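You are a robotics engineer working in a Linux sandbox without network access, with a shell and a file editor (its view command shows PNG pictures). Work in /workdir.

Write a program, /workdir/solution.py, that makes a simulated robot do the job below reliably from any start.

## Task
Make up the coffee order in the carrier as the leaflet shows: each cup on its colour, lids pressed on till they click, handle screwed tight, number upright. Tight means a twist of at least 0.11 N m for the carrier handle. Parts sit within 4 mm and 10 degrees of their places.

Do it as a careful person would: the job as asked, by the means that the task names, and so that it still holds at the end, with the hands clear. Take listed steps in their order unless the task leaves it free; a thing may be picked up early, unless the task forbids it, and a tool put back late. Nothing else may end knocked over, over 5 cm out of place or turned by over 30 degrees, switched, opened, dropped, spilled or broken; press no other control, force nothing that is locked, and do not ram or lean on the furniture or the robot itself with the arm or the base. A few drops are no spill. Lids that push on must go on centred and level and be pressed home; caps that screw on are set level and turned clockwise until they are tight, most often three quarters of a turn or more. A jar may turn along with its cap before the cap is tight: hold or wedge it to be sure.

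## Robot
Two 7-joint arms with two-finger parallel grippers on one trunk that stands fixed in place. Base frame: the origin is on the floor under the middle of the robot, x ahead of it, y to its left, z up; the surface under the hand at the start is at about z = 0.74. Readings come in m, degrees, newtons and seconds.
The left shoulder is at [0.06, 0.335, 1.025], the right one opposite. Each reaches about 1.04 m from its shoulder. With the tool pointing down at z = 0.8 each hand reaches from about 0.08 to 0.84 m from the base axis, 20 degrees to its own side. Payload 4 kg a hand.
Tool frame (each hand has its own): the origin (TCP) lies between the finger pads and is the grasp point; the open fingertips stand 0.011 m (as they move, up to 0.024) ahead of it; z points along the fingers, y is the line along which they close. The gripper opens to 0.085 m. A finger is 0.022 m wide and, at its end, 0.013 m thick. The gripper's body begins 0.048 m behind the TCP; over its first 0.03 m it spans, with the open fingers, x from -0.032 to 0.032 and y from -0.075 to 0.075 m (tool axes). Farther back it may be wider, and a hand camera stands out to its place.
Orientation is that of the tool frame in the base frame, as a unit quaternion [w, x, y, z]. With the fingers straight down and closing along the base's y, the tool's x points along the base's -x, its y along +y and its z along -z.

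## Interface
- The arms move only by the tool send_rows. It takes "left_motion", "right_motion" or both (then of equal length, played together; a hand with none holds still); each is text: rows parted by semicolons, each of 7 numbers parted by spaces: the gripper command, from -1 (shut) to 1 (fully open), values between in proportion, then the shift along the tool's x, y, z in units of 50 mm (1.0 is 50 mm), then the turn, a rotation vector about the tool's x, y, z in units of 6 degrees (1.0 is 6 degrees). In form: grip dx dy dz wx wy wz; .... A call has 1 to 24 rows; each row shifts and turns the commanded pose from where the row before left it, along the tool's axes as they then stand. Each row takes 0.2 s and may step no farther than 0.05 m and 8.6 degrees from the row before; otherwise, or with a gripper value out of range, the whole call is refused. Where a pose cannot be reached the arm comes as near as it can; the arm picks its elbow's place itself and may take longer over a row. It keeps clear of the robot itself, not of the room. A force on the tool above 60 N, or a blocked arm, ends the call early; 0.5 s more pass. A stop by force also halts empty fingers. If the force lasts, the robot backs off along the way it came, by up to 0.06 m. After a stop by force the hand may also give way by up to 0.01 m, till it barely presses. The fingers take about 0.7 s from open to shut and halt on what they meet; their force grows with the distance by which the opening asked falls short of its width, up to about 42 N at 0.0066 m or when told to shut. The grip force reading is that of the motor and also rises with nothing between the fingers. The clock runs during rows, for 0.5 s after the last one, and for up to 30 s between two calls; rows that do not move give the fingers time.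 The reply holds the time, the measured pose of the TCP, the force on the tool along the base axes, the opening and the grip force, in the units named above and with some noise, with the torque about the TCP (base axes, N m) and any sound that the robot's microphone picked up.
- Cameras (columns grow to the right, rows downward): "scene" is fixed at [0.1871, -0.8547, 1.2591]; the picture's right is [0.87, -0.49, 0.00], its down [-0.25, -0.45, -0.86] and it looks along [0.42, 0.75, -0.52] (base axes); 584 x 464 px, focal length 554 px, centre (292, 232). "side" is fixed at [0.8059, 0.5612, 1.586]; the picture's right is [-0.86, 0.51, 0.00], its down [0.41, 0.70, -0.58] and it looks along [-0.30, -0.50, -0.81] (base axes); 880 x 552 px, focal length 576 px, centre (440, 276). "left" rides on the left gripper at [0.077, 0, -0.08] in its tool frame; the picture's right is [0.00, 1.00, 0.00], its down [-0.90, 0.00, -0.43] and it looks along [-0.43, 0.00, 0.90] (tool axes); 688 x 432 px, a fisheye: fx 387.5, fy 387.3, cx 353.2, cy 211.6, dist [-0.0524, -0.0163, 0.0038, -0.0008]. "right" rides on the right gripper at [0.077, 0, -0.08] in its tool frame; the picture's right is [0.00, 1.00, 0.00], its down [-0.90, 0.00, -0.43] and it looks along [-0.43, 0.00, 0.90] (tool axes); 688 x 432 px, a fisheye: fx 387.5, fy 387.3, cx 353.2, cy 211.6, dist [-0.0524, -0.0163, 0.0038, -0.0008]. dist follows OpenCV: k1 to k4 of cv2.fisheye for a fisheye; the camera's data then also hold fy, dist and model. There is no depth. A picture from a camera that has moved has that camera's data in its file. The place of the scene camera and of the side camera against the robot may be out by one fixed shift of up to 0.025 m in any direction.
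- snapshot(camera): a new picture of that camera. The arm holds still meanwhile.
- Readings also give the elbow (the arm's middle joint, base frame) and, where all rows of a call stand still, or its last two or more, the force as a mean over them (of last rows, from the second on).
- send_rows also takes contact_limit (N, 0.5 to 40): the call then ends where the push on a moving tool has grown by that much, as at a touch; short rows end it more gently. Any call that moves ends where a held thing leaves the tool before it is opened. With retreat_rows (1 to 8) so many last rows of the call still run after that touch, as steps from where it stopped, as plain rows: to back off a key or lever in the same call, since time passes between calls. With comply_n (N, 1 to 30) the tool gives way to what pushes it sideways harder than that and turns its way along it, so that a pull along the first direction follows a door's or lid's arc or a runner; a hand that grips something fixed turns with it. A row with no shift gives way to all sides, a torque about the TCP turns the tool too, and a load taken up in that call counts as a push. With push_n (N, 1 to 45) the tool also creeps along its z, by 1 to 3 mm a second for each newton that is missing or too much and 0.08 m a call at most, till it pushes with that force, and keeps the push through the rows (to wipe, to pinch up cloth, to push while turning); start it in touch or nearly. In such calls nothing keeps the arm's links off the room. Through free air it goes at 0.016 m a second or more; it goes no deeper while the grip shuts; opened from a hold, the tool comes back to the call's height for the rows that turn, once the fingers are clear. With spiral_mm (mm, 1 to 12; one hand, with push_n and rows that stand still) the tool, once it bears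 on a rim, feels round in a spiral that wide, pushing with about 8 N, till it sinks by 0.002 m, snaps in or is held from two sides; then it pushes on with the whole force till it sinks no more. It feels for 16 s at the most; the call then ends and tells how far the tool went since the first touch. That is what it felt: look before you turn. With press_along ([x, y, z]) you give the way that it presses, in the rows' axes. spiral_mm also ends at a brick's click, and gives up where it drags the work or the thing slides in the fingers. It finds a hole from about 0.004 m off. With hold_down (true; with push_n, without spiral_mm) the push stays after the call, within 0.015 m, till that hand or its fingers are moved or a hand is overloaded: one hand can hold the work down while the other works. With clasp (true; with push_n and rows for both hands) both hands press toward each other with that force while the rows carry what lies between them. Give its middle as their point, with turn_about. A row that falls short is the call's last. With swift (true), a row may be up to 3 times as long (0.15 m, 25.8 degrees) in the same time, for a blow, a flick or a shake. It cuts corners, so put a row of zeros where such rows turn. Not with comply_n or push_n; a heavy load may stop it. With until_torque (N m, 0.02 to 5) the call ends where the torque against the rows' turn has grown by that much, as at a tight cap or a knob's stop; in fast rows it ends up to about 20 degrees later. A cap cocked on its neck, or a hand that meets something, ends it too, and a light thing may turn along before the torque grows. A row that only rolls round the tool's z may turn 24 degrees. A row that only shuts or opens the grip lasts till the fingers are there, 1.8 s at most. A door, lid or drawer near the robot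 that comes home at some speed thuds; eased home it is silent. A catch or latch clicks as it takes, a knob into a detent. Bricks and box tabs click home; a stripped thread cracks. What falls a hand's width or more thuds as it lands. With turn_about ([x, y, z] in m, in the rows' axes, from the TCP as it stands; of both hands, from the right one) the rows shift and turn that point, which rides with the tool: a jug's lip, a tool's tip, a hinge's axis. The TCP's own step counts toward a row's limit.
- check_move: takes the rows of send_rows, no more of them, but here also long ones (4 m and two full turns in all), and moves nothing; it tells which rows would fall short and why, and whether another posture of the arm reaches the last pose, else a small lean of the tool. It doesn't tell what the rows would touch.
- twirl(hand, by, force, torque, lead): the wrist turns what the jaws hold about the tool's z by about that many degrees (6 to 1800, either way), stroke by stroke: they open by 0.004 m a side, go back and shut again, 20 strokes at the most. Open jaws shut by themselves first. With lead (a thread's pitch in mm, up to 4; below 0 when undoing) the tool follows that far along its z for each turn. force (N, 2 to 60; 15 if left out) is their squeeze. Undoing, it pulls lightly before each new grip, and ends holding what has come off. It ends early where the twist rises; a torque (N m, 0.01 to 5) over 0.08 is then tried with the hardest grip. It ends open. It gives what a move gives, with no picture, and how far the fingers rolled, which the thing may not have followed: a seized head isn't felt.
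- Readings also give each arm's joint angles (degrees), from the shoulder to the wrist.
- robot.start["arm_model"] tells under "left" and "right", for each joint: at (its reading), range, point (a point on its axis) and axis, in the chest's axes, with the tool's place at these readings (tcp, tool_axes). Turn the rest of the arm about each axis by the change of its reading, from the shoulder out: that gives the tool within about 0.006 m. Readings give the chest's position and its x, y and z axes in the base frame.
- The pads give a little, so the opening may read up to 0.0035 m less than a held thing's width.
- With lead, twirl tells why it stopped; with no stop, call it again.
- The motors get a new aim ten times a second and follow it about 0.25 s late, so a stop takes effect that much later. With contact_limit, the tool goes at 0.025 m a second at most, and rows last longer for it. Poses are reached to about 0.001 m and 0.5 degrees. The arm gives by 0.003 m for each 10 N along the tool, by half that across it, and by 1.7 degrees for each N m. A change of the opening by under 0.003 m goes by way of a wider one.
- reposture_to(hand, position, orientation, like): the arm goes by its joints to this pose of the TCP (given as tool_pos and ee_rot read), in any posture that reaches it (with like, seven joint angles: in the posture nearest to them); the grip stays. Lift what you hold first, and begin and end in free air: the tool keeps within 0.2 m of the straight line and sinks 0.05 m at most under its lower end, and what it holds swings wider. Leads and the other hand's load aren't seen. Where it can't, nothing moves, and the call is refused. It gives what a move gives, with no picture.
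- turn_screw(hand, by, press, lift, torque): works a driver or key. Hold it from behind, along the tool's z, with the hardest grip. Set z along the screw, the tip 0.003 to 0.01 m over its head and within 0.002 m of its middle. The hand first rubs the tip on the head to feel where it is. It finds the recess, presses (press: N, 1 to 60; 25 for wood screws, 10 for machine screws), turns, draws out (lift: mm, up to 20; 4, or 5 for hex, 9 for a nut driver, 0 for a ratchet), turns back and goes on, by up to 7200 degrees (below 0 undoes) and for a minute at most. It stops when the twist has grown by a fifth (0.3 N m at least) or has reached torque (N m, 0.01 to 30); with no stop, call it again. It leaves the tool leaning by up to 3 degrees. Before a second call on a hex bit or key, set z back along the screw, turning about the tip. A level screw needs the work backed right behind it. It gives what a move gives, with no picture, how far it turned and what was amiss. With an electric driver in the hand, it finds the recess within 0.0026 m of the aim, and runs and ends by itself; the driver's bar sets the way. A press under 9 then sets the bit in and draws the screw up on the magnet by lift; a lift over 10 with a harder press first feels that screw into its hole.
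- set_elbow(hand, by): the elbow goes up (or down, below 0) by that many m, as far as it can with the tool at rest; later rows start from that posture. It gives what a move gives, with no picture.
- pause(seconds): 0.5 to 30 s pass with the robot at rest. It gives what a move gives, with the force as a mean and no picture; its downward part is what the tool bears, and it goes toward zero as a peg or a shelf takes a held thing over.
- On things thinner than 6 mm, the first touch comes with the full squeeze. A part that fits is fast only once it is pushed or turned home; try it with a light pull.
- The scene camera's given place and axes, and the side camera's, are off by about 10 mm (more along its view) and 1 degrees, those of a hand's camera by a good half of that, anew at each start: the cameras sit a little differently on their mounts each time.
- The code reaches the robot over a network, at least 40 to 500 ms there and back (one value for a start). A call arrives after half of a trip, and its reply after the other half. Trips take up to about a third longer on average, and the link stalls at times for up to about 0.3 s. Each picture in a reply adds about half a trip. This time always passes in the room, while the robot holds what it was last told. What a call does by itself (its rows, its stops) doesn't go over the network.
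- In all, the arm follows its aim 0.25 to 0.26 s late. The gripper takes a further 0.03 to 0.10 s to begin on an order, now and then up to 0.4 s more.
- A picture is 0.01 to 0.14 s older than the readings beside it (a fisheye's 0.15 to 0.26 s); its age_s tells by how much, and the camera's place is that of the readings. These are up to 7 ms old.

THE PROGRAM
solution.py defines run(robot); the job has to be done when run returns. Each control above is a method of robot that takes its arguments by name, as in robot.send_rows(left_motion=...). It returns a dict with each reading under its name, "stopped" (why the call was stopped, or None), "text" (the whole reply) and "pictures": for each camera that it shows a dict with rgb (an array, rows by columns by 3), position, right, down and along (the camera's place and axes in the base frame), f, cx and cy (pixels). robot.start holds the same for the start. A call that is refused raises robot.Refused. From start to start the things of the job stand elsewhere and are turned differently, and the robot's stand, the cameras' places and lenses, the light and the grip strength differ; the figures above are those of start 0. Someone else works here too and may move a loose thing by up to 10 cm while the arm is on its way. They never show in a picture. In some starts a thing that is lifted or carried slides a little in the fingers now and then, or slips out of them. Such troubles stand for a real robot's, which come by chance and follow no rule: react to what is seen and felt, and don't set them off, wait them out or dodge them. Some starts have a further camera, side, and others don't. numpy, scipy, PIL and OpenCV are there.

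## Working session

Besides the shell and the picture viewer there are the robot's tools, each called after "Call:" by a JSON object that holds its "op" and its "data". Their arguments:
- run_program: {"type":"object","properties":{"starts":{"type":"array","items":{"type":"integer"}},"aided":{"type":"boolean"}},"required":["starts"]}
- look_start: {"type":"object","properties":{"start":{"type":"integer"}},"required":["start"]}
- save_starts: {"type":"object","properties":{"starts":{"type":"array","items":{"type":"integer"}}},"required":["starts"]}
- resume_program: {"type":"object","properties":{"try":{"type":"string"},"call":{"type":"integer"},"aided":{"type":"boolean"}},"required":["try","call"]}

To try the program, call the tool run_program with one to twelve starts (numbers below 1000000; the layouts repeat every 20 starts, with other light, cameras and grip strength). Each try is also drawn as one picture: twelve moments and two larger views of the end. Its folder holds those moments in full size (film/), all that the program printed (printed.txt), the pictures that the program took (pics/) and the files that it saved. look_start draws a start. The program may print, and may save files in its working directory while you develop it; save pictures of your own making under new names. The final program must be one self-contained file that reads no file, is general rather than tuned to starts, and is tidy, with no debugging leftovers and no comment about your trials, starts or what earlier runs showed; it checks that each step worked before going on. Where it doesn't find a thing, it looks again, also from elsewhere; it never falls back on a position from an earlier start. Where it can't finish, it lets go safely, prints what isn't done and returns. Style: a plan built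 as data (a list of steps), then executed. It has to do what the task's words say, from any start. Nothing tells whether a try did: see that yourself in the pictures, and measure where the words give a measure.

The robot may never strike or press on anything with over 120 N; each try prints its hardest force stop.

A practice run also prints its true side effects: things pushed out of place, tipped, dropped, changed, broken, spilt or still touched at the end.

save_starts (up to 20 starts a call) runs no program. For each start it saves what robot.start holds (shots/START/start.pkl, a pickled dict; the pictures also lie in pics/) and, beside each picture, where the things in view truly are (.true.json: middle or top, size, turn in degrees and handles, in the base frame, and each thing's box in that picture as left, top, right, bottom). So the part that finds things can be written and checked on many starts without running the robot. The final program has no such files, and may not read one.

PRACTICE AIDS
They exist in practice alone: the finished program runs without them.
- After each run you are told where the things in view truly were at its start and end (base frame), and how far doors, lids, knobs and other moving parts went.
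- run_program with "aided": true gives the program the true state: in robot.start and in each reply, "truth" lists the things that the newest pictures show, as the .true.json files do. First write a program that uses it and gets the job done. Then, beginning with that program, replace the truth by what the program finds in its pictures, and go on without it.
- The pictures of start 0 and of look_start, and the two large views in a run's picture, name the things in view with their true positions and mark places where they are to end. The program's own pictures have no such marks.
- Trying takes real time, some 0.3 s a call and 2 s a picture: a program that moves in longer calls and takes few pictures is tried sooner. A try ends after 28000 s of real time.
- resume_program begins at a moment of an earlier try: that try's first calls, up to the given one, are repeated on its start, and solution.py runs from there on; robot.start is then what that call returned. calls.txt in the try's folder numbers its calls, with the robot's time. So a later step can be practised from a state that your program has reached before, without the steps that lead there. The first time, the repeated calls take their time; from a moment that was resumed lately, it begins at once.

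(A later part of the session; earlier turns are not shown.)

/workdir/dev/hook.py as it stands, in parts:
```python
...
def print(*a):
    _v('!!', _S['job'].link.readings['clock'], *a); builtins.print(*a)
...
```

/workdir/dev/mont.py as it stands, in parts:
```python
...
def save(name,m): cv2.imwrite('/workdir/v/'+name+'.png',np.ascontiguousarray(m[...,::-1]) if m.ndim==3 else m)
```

```bash
cd /workdir && ls runs/036_start2005/pics/*.png | sed 's/.*\///' | tr '\n' ' '; echo; ls runs/036_start2011/pics/*.png | sed 's/.*\///' | tr '\n' ' '; echo; grep -n snapshot runs/036_start2005/calls.txt | awk '{print $1}' | cut -d: -f1 | tr '\n' ' '; echo; grep -n snapshot runs/036_start2011/calls.txt | awk '{print $1}' | cut -d: -f1 | tr '\n' ' '; ls runs/036_start2005/film; ls runs | grep -i 036; ls /workdir /workdir/dev | head -150
```

```text
000_left.png 000_right.png 000_scene.png 000_side.png 009_left.png 012_left.png 016_left.png 020_left.png 026_right.png 029_right.png 033_right.png 036_right.png 040_right.png 044_right.png 047_right.png 051_right.png 061_left.png 065_left.png 068_left.png 072_left.png 076_left.png 078_left.png 082_left.png 085_left.png 092_left.png 097_left.png 099_left.png 113_left.png 119_left.png 121_left.png 132_left.png 138_left.png 141_left.png 153_left.png 159_left.png 161_left.png 214_left.png 218_left.png 220_left.png 224_left.png 228_left.png 234_left.png 239_left.png 241_left.png 252_left.png 256_left.png 259_left.png 261_left.png 265_left.png 268_left.png 275_left.png 279_left.png 281_left.png 285_left.png 288_left.png 295_left.png 300_left.png 302_left.png 305_left.png 309_left.png 317_left.png 321_left.png 323_left.png 326_left.png 331_left.png 339_left.png 343_left.png 345_left.png 349_left.png 353_left.png 358_left.png 365_right.png 367_right.png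 370_right.png 374_right.png 381_right.png 385_right.png 387_right.png 391_right.png 394_right.png 400_right.png 404_right.png 406_right.png 409_right.png 412_right.png 418_right.png 422_right.png 424_right.png 427_right.png 430_right.png 436_right.png 441_right.png 443_right.png 447_right.png 450_right.png 455_right.png 459_right.png 461_right.png 465_right.png 469_right.png 477_right.png 481_right.png 483_right.png 488_right.png 492_right.png 500_right.png 504_right.png 507_right.png 510_right.png 
000_left.png 000_right.png 000_scene.png 000_side.png 009_left.png 012_left.png 016_left.png 019_left.png 025_right.png 029_right.png 032_right.png 036_right.png 040_right.png 044_right.png 047_right.png 051_right.png 060_left.png 064_left.png 067_left.png 071_left.png 077_right.png 080_right.png 084_right.png 088_right.png 095_right.png 099_right.png 102_right.png 115_right.png 120_right.png 123_right.png 137_right.png 143_right.png 145_right.png 160_right.png 166_right.png 168_right.png 201_right.png 208_left.png 210_left.png 220_left.png 223_left.png 229_left.png 234_left.png 236_left.png 244_left.png 248_left.png 251_left.png 253_left.png 259_left.png 263_left.png 269_left.png 273_left.png 276_left.png 280_left.png 283_left.png 292_left.png 296_left.png 298_left.png 303_left.png 308_left.png 316_left.png 320_left.png 322_left.png 328_left.png 331_left.png 338_left.png 343_left.png 345_left.png 350_left.png 353_left.png 358_left.png 365_right.png 367_right.png 372_right.png 375_right.png 381_right.png 385_right.png 387_right.png 393_right.png 397_right.png 404_right.png 408_right.png 410_right.png 415_right.png 418_right.png 426_right.png 430_right.png 432_right.png 437_right.png 441_right.png 447_right.png 452_right.png 454_right.png 458_right.png 462_right.png 470_right.png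 475_right.png 477_right.png 481_right.png 484_right.png 490_right.png 494_right.png 496_right.png 504_right.png 508_right.png 514_right.png 518_right.png 524_right.png 527_right.png 
7 10 13 16 21 24 27 30 33 36 39 42 49 52 55 58 61 63 66 69 75 79 81 92 97 99 109 114 116 127 132 134 183 187 189 193 196 202 206 208 219 222 225 227 231 234 240 244 246 249 252 259 263 265 268 272 279 283 285 288 292 300 304 306 310 313 318 324 326 329 333 339 343 345 349 352 357 361 363 366 369 374 378 380 383 386 392 396 398 402 405 410 414 416 419 423 431 435 437 442 445 453 457 460 463 
7 10 13 16 21 24 27 30 33 36 39 42 49 52 55 58 63 65 69 72 78 82 84 95 100 102 114 119 121 135 140 142 173 179 181 190 193 199 203 205 213 216 219 221 227 230 236 240 242 246 249 257 261 263 268 272 280 284 286 291 294 301 305 307 312 315 320 326 328 333 336 341 345 347 353 357 363 367 369 374 377 384 388 390 395 399 405 409 411 415 419 427 431 433 437 440 446 450 452 459 463 469 473 478 481 00_0s.png
01_27s.png
02_84s.png
03_110s.png
04_177s.png
05_225s.png
06_327s.png
07_407s.png
08_507s.png
09_630s.png
10_870s.png
11_995s.png
036_start2005
036_start2006
036_start2007
036_start2008
036_start2009
036_start2010
036_start2011
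036_start2012
036_start2013
036_start2022
/workdir:
build.sh
dev
final.py
pics
runs
shots
solution.py
src
src_bak3
src_bak4
src_bak5
src_bak6
src_bak7
src_bak8
src_bak9
start0
v

/workdir/dev:
aided_job.py
arms.py
cal0.npy
cal0.py
col.pkl
drop.sh
ed.py
geo.py
hook.py
hook_drop.py
keep.py
lib0.py
m1.py
m2.py
m3.py
mont.py
mounts.pkl
off.py
off2.py
rep.py
s102.pkl
show.py
sol_032.py
sol_036.py
t1.py
t10.py
t11.py
t12.py
t13.py
t14.py
t15.py
t16.py
t2.py
t20.py
t21.py
t22.py
t23.py
t24.py
t25.py
t26.py
t27.py
t28.py
t29.py
t3.py
t30.py
t31.py
t32.py
t33.py
t34.py
t35.py
t36.py
t37.py
t4.py
t40.py
t41.py
t42.py
t43.py
t44.py
t45.py
t46.py
t5.py
t6.py
t7.py
t8.py
t9.py
t_cal.py
t_col.py
t_det.py
t_fit.py
t_held.py
t_leaf.py
t_plan.py
t_post.py
t_route.py
t_shape.py
t_shape2.py
t_stock.py
truthworld.py
```

```bash
cd /workdir && cat dev/mont.py | head -30; python3 - <<'E'
from PIL import Image, ImageDraw
def mont(fs,out,cols=3):
    ims=[Image.open(f).convert('RGB').resize((516,324)) for f in fs]
    W=Image.new('RGB',(516*cols,324*((len(ims)+cols-1)//cols)))
    for i,(im,f) in enumerate(zip(ims,fs)):
        ImageDraw.Draw(im).text((5,5),f[-22:],fill=(255,255,0))
        W.paste(im,(516*(i%cols),324*(i//cols)))
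    W.save(out)
a=['runs/036_start2005/pics/%s_left.png'%n for n in ('239','241','252','256','259','261')]
b=['runs/036_start2011/pics/%s_left.png'%n for n in ('208','210','220','223','229','234','236','244','248')]
mont(a,'v/m2005.png'); mont(b,'v/m2011.png')
E
```

```text
import pickle,sys,numpy as np,cv2
def mont(ims,cols,scale=1.0):
    ims=list(ims); h,w=ims[0].shape[:2]
    while len(ims)%cols: ims.append(np.zeros_like(ims[0]))
    m=np.vstack([np.hstack(ims[i:i+cols]) for i in range(0,len(ims),cols)])
    return cv2.resize(m,None,fx=scale,fy=scale,interpolation=cv2.INTER_AREA if scale<1 else cv2.INTER_CUBIC) if scale!=1 else m
def save(name,m): cv2.imwrite('/workdir/v/'+name+'.png',np.ascontiguousarray(m[...,::-1]) if m.ndim==3 else m)
```

View /workdir/v/m2005.png

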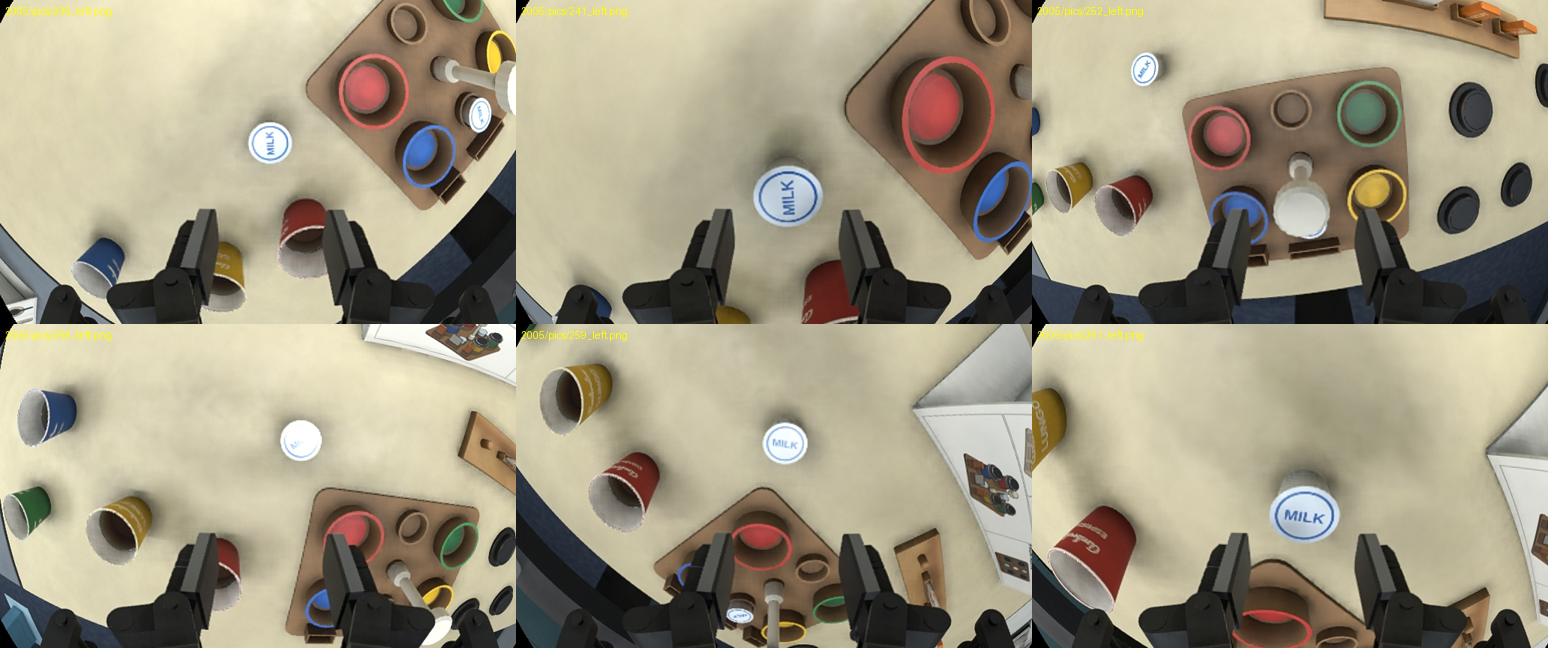

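View /workdir/v/m2011.png

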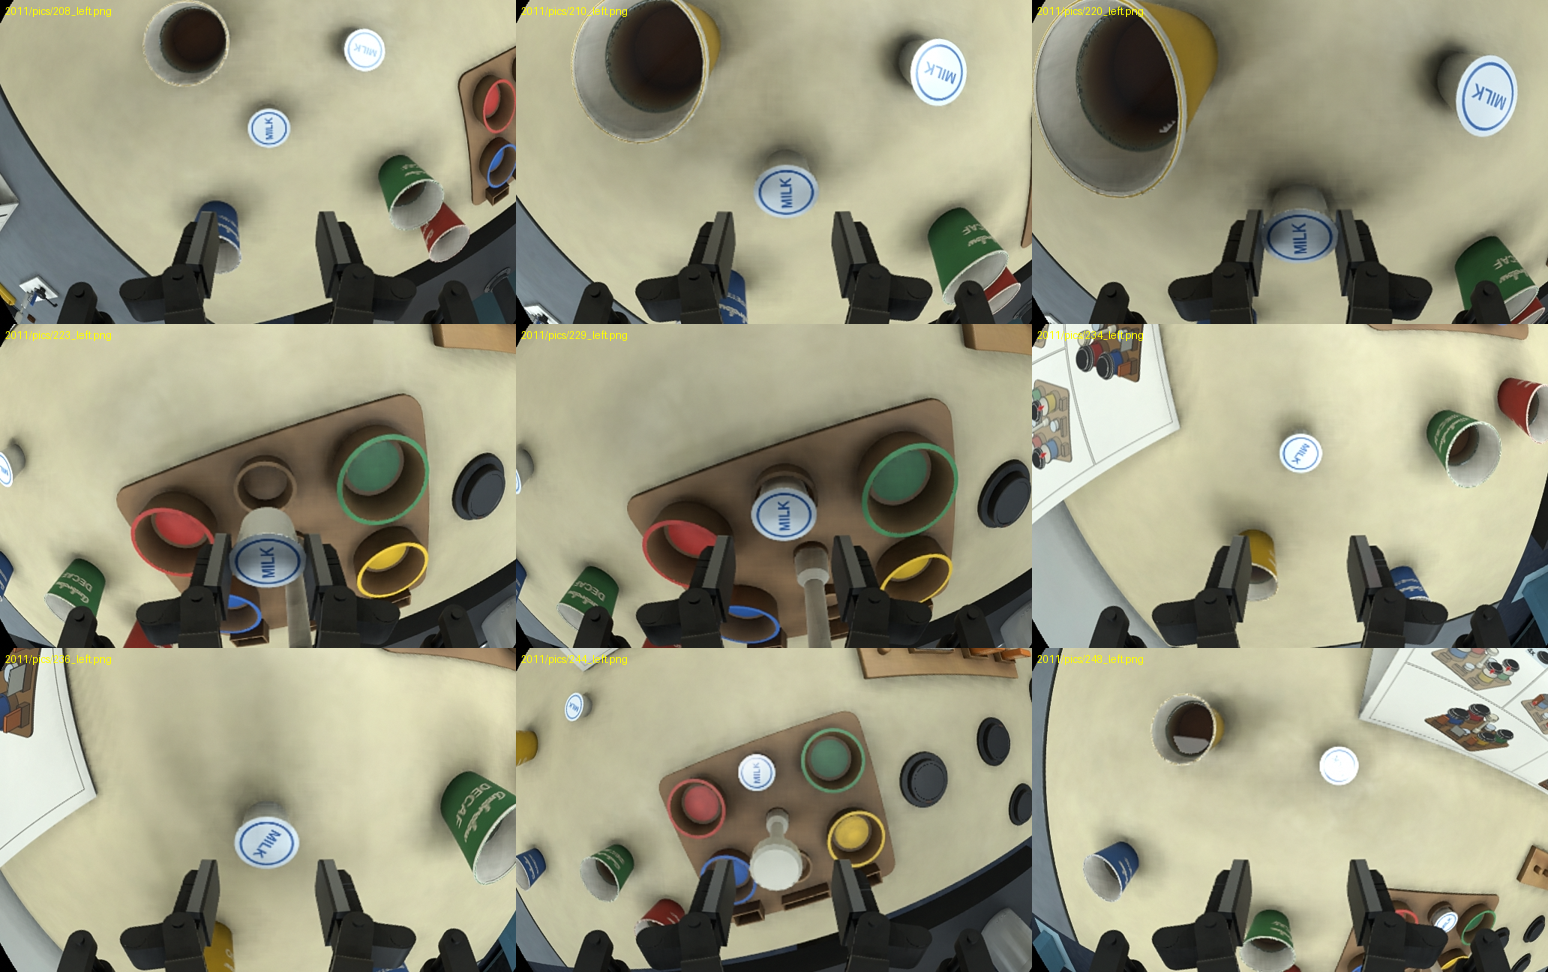

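```bash
cd /workdir && python3 - <<'E'
from PIL import Image, ImageDraw
import glob
S=[2005,2006,2007,2008,2009,2010,2011,2012,2013,2022]
W=Image.new('RGB',(1600,1200))
for i,s in enumerate(S):
    f=sorted(glob.glob(f'runs/036_start{s}/film/11_*.png'))[0]
    im=Image.open(f).convert('RGB'); print(s,im.size,f)
    w,h=im.size
    c=im.crop((int(w*.15),int(h*.2),int(w*.75),int(h*.85))).resize((400,400),Image.LANCZOS)
    ImageDraw.Draw(c).text((5,5),str(s),fill=(255,255,0))
    W.paste(c,(400*(i%4),400*(i//4)))
W.save('v/ends.png')
E
```

```text
2005 (640, 400) runs/036_start2005/film/11_995s.png
2006 (640, 400) runs/036_start2006/film/11_985s.png
2007 (640, 400) runs/036_start2007/film/11_888s.png
2008 (640, 400) runs/036_start2008/film/11_1010s.png
2009 (640, 400) runs/036_start2009/film/11_1008s.png
2010 (640, 400) runs/036_start2010/film/11_994s.png
2011 (640, 400) runs/036_start2011/film/11_930s.png
2012 (640, 400) runs/036_start2012/film/11_829s.png
2013 (640, 400) runs/036_start2013/film/11_907s.png
2022 (640, 400) runs/036_start2022/film/11_996s.png
```

View /workdir/v/ends.png

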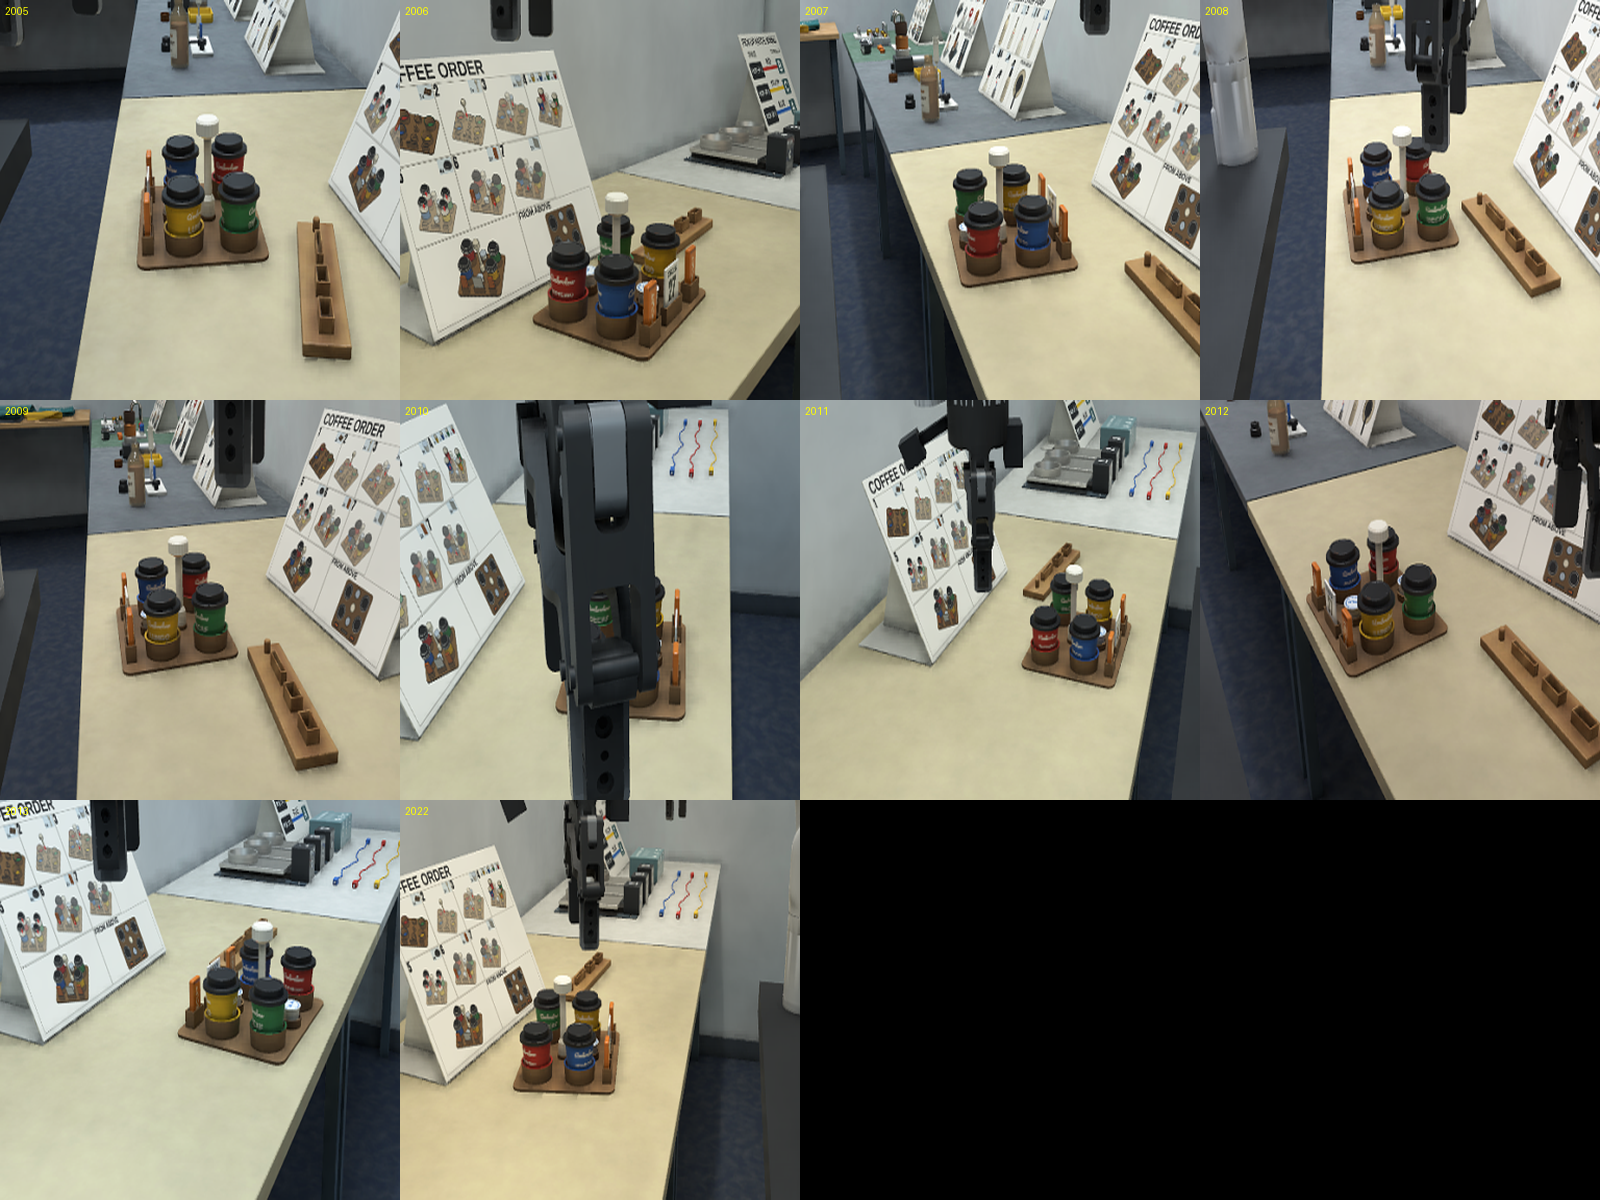

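```bash
cd /workdir && grep -n -i -E "open\(|pickle|np\.load|np\.save|imwrite|imread|truth|debug|TODO|trial|start [0-9]|earlier run" solution.py; grep -n "print(" solution.py; sed -n 1,60p solution.py; tail -90 solution.py
```

```text
527:        trials = np.vstack([0 * values, spread * chance.normal(size=(count, len(basis)))])
528:        scores = -0.004 * ((values + trials) ** 2).sum(1)
535:            grain = sample(view.grain(blur), pixels[0] + np.tensordot(trials, moves, 1))
538:        return values + trials[np.argsort(-scores)]
570:        trials = best + np.array(list(product(*ticks)))
571:        motions = axes @ np.array([frame((x / 1000, 0, -z / 1000), (0, turn, 0)) for x, z, turn in trials]) @ inverse(axes)
576:        shift, slide, turn = trials.T
579:        best = trials[i]
1741:                print(f"{step.title}: {trouble}")
1752:            print(f"withdraw: {trouble}")
1788:        print(f"Not done: {'; '.join(step.title for step in remaining)}." if remaining else "The order is made up.")
"""Make up the coffee order in the carrier, in the order of the leaflet.

The hand cameras survey the table and are calibrated on the carrier's coloured rings. Each part
is then looked at, gripped, looked at again in the fingers, lowered by touch and checked.
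Lengths are in metres and angles in degrees. A pose is a 4 x 4 matrix in the base frame, and a
thing's origin is the middle of its foot.
"""
from dataclasses import dataclass, replace
from functools import cached_property, lru_cache
from itertools import islice, permutations, product
from typing import NamedTuple

import cv2
import numpy as np
from scipy.spatial import ConvexHull
from scipy.spatial.transform import Rotation


class Trouble(Exception):
    """A step did not go as it should."""


# ---------------------------------------------------------------- poses

def frame(position=(0, 0, 0), turn=(0, 0, 0)):
    """The pose with this position and rotation vector."""
    pose = np.eye(4)
    pose[:3, :3] = Rotation.from_rotvec(turn, degrees=True).as_matrix()
    pose[:3, 3] = position
    return pose


def upright(x, y, z, yaw=0.0):
    return frame((x, y, z), (0, 0, yaw))


def inverse(pose):
    return np.linalg.inv(pose)


def apply(pose, points):
    """Points, given in the axes of one or many poses, in the base frame."""
    turned = np.asarray(points, float) @ np.swapaxes(pose[..., :3, :3], -1, -2)
    return turned + (pose[..., None, :3, 3] if pose.ndim > 2 else pose[:3, 3])


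def shifted(pose, by):
    moved = pose.copy()
    moved[..., :3, 3] += by
    return moved


def up(pose, by):
    return shifted(pose, (0, 0, by))


def at_height(pose, z):
    moved = pose.copy()
    moved[..., 2, 3] = z
    return moved
        """Screw the handle down, stroke by stroke, until the twist shows it tight."""
        self.fill(seat)
        scene, handle, grip = self.scene, self.scene.filled[seat], GRIPS["handle"]
        for _ in range(7):
            transfer = winding_grip(self.arms, handle, scene.relief(handle), STROKE_ROLL)
            self.errand = Errand(handle, seat, transfer)
            self.seize(transfer.arm, handle, grip, transfer.take)
            tight = self.stroke(transfer.arm, handle)
            self.release(transfer.arm, grip)
            view = self.look(transfer.arm)
            self.rise(transfer.arm)
            self.errand = None
            if tight:
                scene.track(scene.carrier, [view])
                fit([handle], [view], scene.things, (0.002, 0.002, 0.003, 0, 0, 0)).move([handle])
                if handle.pose[2, 3] - scene.carrier.pose[2, 3] > (THREAD_START + THREAD_END) / 2:
                    raise Trouble("the handle binds before it is down")
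                return
        raise Trouble("the handle does not get tight")

    # ------------------------------------------------------------ the end

    def inspect(self):
        """Look at the finished order from three sides."""
        carrier = self.scene.carrier
        arm = self.arms[int(carrier.pose[1, 3] < 0)]
        arm.opening = FULL_OPENING
        views = [view for turn in (-110, 0, 110) for view in
                 self.look_at(arm, carrier.middle, 0.3, arm.azimuth(carrier.pose) + turn + 25 * self.attempt, 10, HOVER + 0.02)]
        amiss = [thing.name for seat, thing in self.scene.filled.items()
                 if seat.kind in IN_PLAIN_VIEW and not self.sits_in(thing, seat, views)]
        if amiss:
            raise Trouble(f"not seen in place: {', '.join(amiss)}")

    def carry_out(self, step):
        """Do a step of the plan, recovering from trouble; whether it got done."""
        for self.attempt in range(step.attempts):
            try:
                self.recover()
                step.action(self, *step.seats)
                return True
            except Trouble as trouble:
                print(f"{step.title}: {trouble}")
        return False

    def withdraw(self):
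        """Leave both hands empty and well clear."""
        try:
            if self.errand:
                self.let_go()
            for arm in self.arms:
                self.park(arm)
        except Trouble as trouble:
            print(f"withdraw: {trouble}")


class Step(NamedTuple):
    title: str
    action: object
    seats: list = ()
    attempts: int = ATTEMPTS


HANDLE_SEAT = Seat("handle", (0, 0, THREAD_START), 0.013)

PLAN = [
    Step("find the carrier", Job.find_carrier, attempts=4),
    Step("find the parts", Job.find_parts, attempts=4),
    Step("set the handle on its thread", Job.fill, [HANDLE_SEAT]),
    Step("screw the handle tight", Job.screw, [HANDLE_SEAT], attempts=4),
    Step("put in the milk portions", Job.fill, [Seat("milk", (0, side * MILK_WELL_Y, FLOOR_Z), 0.014) for side in (1, -1)]),
    Step("put each cup on its colour", Job.fill,
         [Seat("cup", (*well, FLOOR_Z), 0.026, colour) for colour, well in WELLS.items()]),
    Step("press the lids on", Job.fill,
         [Seat("lid", (*well, FLOOR_Z + LID_SEAT), 0.008, colour) for colour, well in WELLS.items()]),
    Step("put in the biscuits", Job.fill,
         [Seat("biscuit", (side * BISCUIT_SLOT_X, SLOT_Y, FLOOR_Z), 0.025) for side in (1, -1)]),
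    Step("put in the number tag", Job.fill, [Seat("tag", (0, SLOT_Y, FLOOR_Z), 0.023)]),
    Step("check the finished order", Job.inspect, attempts=2),
]


def run(robot):
    job, remaining = Job(robot), list(PLAN)
    try:
        while remaining and job.carry_out(remaining[0]):
            remaining.pop(0)
    finally:
        job.withdraw()
        print(f"Not done: {'; '.join(step.title for step in remaining)}." if remaining else "The order is made up.")
```

```bash
cd /workdir && python3 - <<'E'
from PIL import Image, ImageDraw
import glob
fs=[]
for s in (2010,2013,2022):
    fs+=sorted(glob.glob(f'runs/036_start{s}/pics/*.png'))[-3:]
ims=[Image.open(f).convert('RGB').resize((516,324)) for f in fs]
W=Image.new('RGB',(516*3,324*3))
for i,(im,f) in enumerate(zip(ims,fs)):
    ImageDraw.Draw(im).text((5,5),f[-24:],fill=(255,0,0))
    W.paste(im,(516*(i%3),324*(i//3)))
W.save('v/last.png')
E
grep -n "def stroke" -A32 solution.py; grep -n -E "^TIGHT|^[A-Z_]*TWIST|^[A-Z_]*TORQUE" solution.py
```

```text
1679:    def stroke(self, arm, handle):
1680-        """Turn the gripped handle while pressing it down, which holds the carrier still; whether it is tight."""
1681-        twist, small_steps = 0.0, 0
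1682-        for _ in range(30):
1683-            rows, before = int((arm.roll + STROKE_ROLL) / 5), arm.roll
1684-            if twist > TIGHT or rows < 1:
1685-                break
1686-            if arm.reading("contact_force")[2] < 0.6 * PRESS:
1687-                arm.send([arm.row()] * 6, push_n=PRESS)
1688-            if small_steps > 0 or twist > 0.05:
1689-                arm.send([arm.row(turn=(0, 0, 2.5))], push_n=PRESS)
1690-                small_steps -= 1
1691-            elif arm.send([arm.row(turn=(0, 0, 5))] * min(rows, 24), push_n=PRESS, until_torque=0.08)["stopped"]:
1692-                small_steps = 4
1693-            sunk = handle.pose[2, 3] - THREAD_LEAD * (before - arm.roll) / 360
1694-            handle.pose[2, 3] = max(sunk, self.scene.carrier.pose[2, 3] + THREAD_END)
1695-            twist = self.twist(arm)
1696-        return twist > TIGHT
1697-
1698-    def screw(self, seat):
1699-        """Screw the handle down, stroke by stroke, until the twist shows it tight."""
1700-        self.fill(seat)
1701-        scene, handle, grip = self.scene, self.scene.filled[seat], GRIPS["handle"]
1702-        for _ in range(7):
1703-            transfer = winding_grip(self.arms, handle, scene.relief(handle), STROKE_ROLL)
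1704-            self.errand = Errand(handle, seat, transfer)
1705-            self.seize(transfer.arm, handle, grip, transfer.take)
1706-            tight = self.stroke(transfer.arm, handle)
1707-            self.release(transfer.arm, grip)
1708-            view = self.look(transfer.arm)
1709-            self.rise(transfer.arm)
1710-            self.errand = None
1711-            if tight:
1273:TIGHT = 0.16            # N m
```

View /workdir/v/last.png

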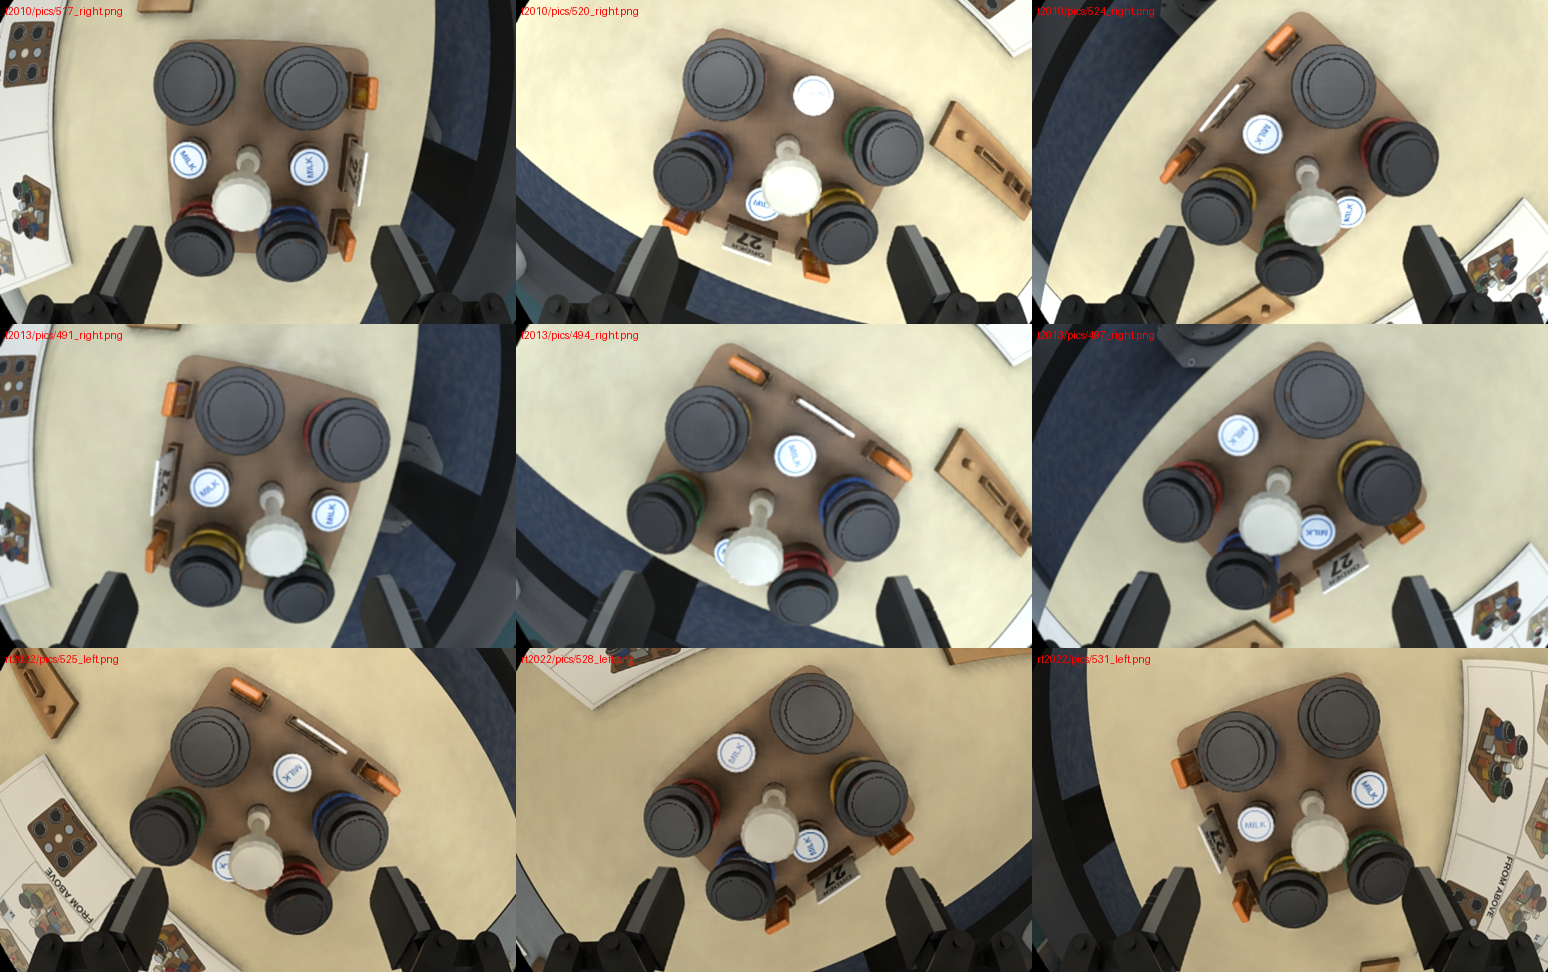

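View /workdir/runs/036_start2010/film.png

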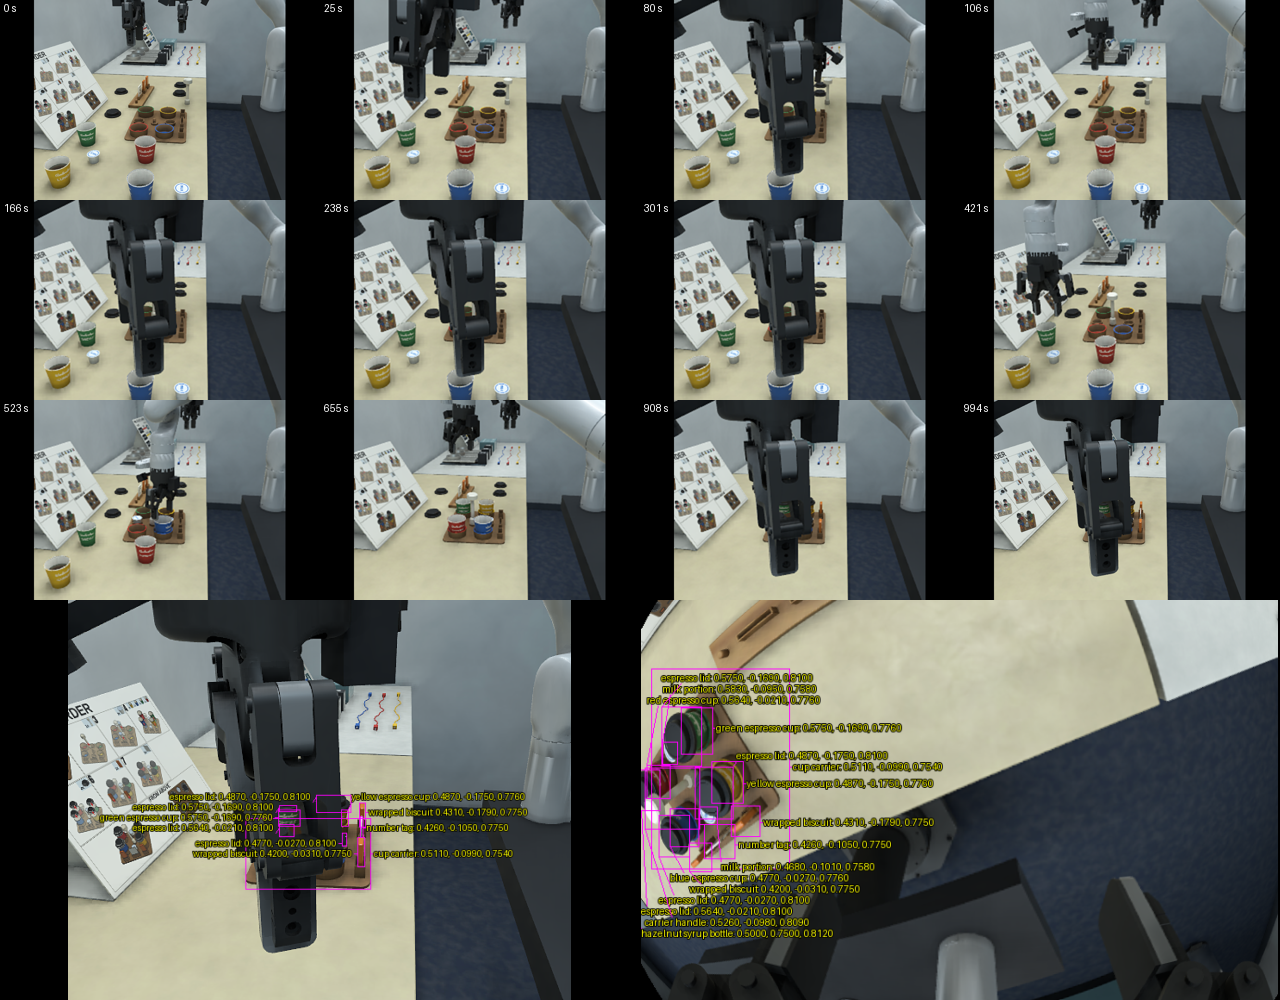

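```bash
cd /workdir && grep -n -E "^(WELLS|MILK_WELL_Y|BISCUIT_SLOT_X|SLOT_Y|FLOOR_Z|LID_SEAT|THREAD_END)" -A1 solution.py; python3 - <<'E'
from PIL import Image, ImageDraw
S=[2005,2006,2007,2008,2009,2010,2011,2012,2013,2022]
for k in range(5):
    W=Image.new('RGB',(1920,1200))
    for i,s in enumerate(S[2*k:2*k+2]):
        im=Image.open(f'runs/036_start{s}/film.png').convert('RGB').crop((0,600,1280,1000)).resize((1920,600),Image.LANCZOS)
        ImageDraw.Draw(im).text((5,5),str(s),fill=(255,255,255))
        W.paste(im,(0,600*i))
    W.save(f'v/lab{k}.png')
E
```

```text
135:WELLS = {"red": (-0.074, 0.044), "green": (0.074, 0.044), "blue": (-0.074, -0.044), "yellow": (0.074, -0.044)}
136-RING_RADIUS, RING_Z, FLOOR_Z = 0.0302, 0.029, 0.005
137:MILK_WELL_Y, SLOT_Y, BISCUIT_SLOT_X = 0.058, -0.101, 0.074
138-PIN_TOP, THREAD_START, THREAD_END, LID_SEAT = 0.027, 0.017, 0.011, 0.057
```

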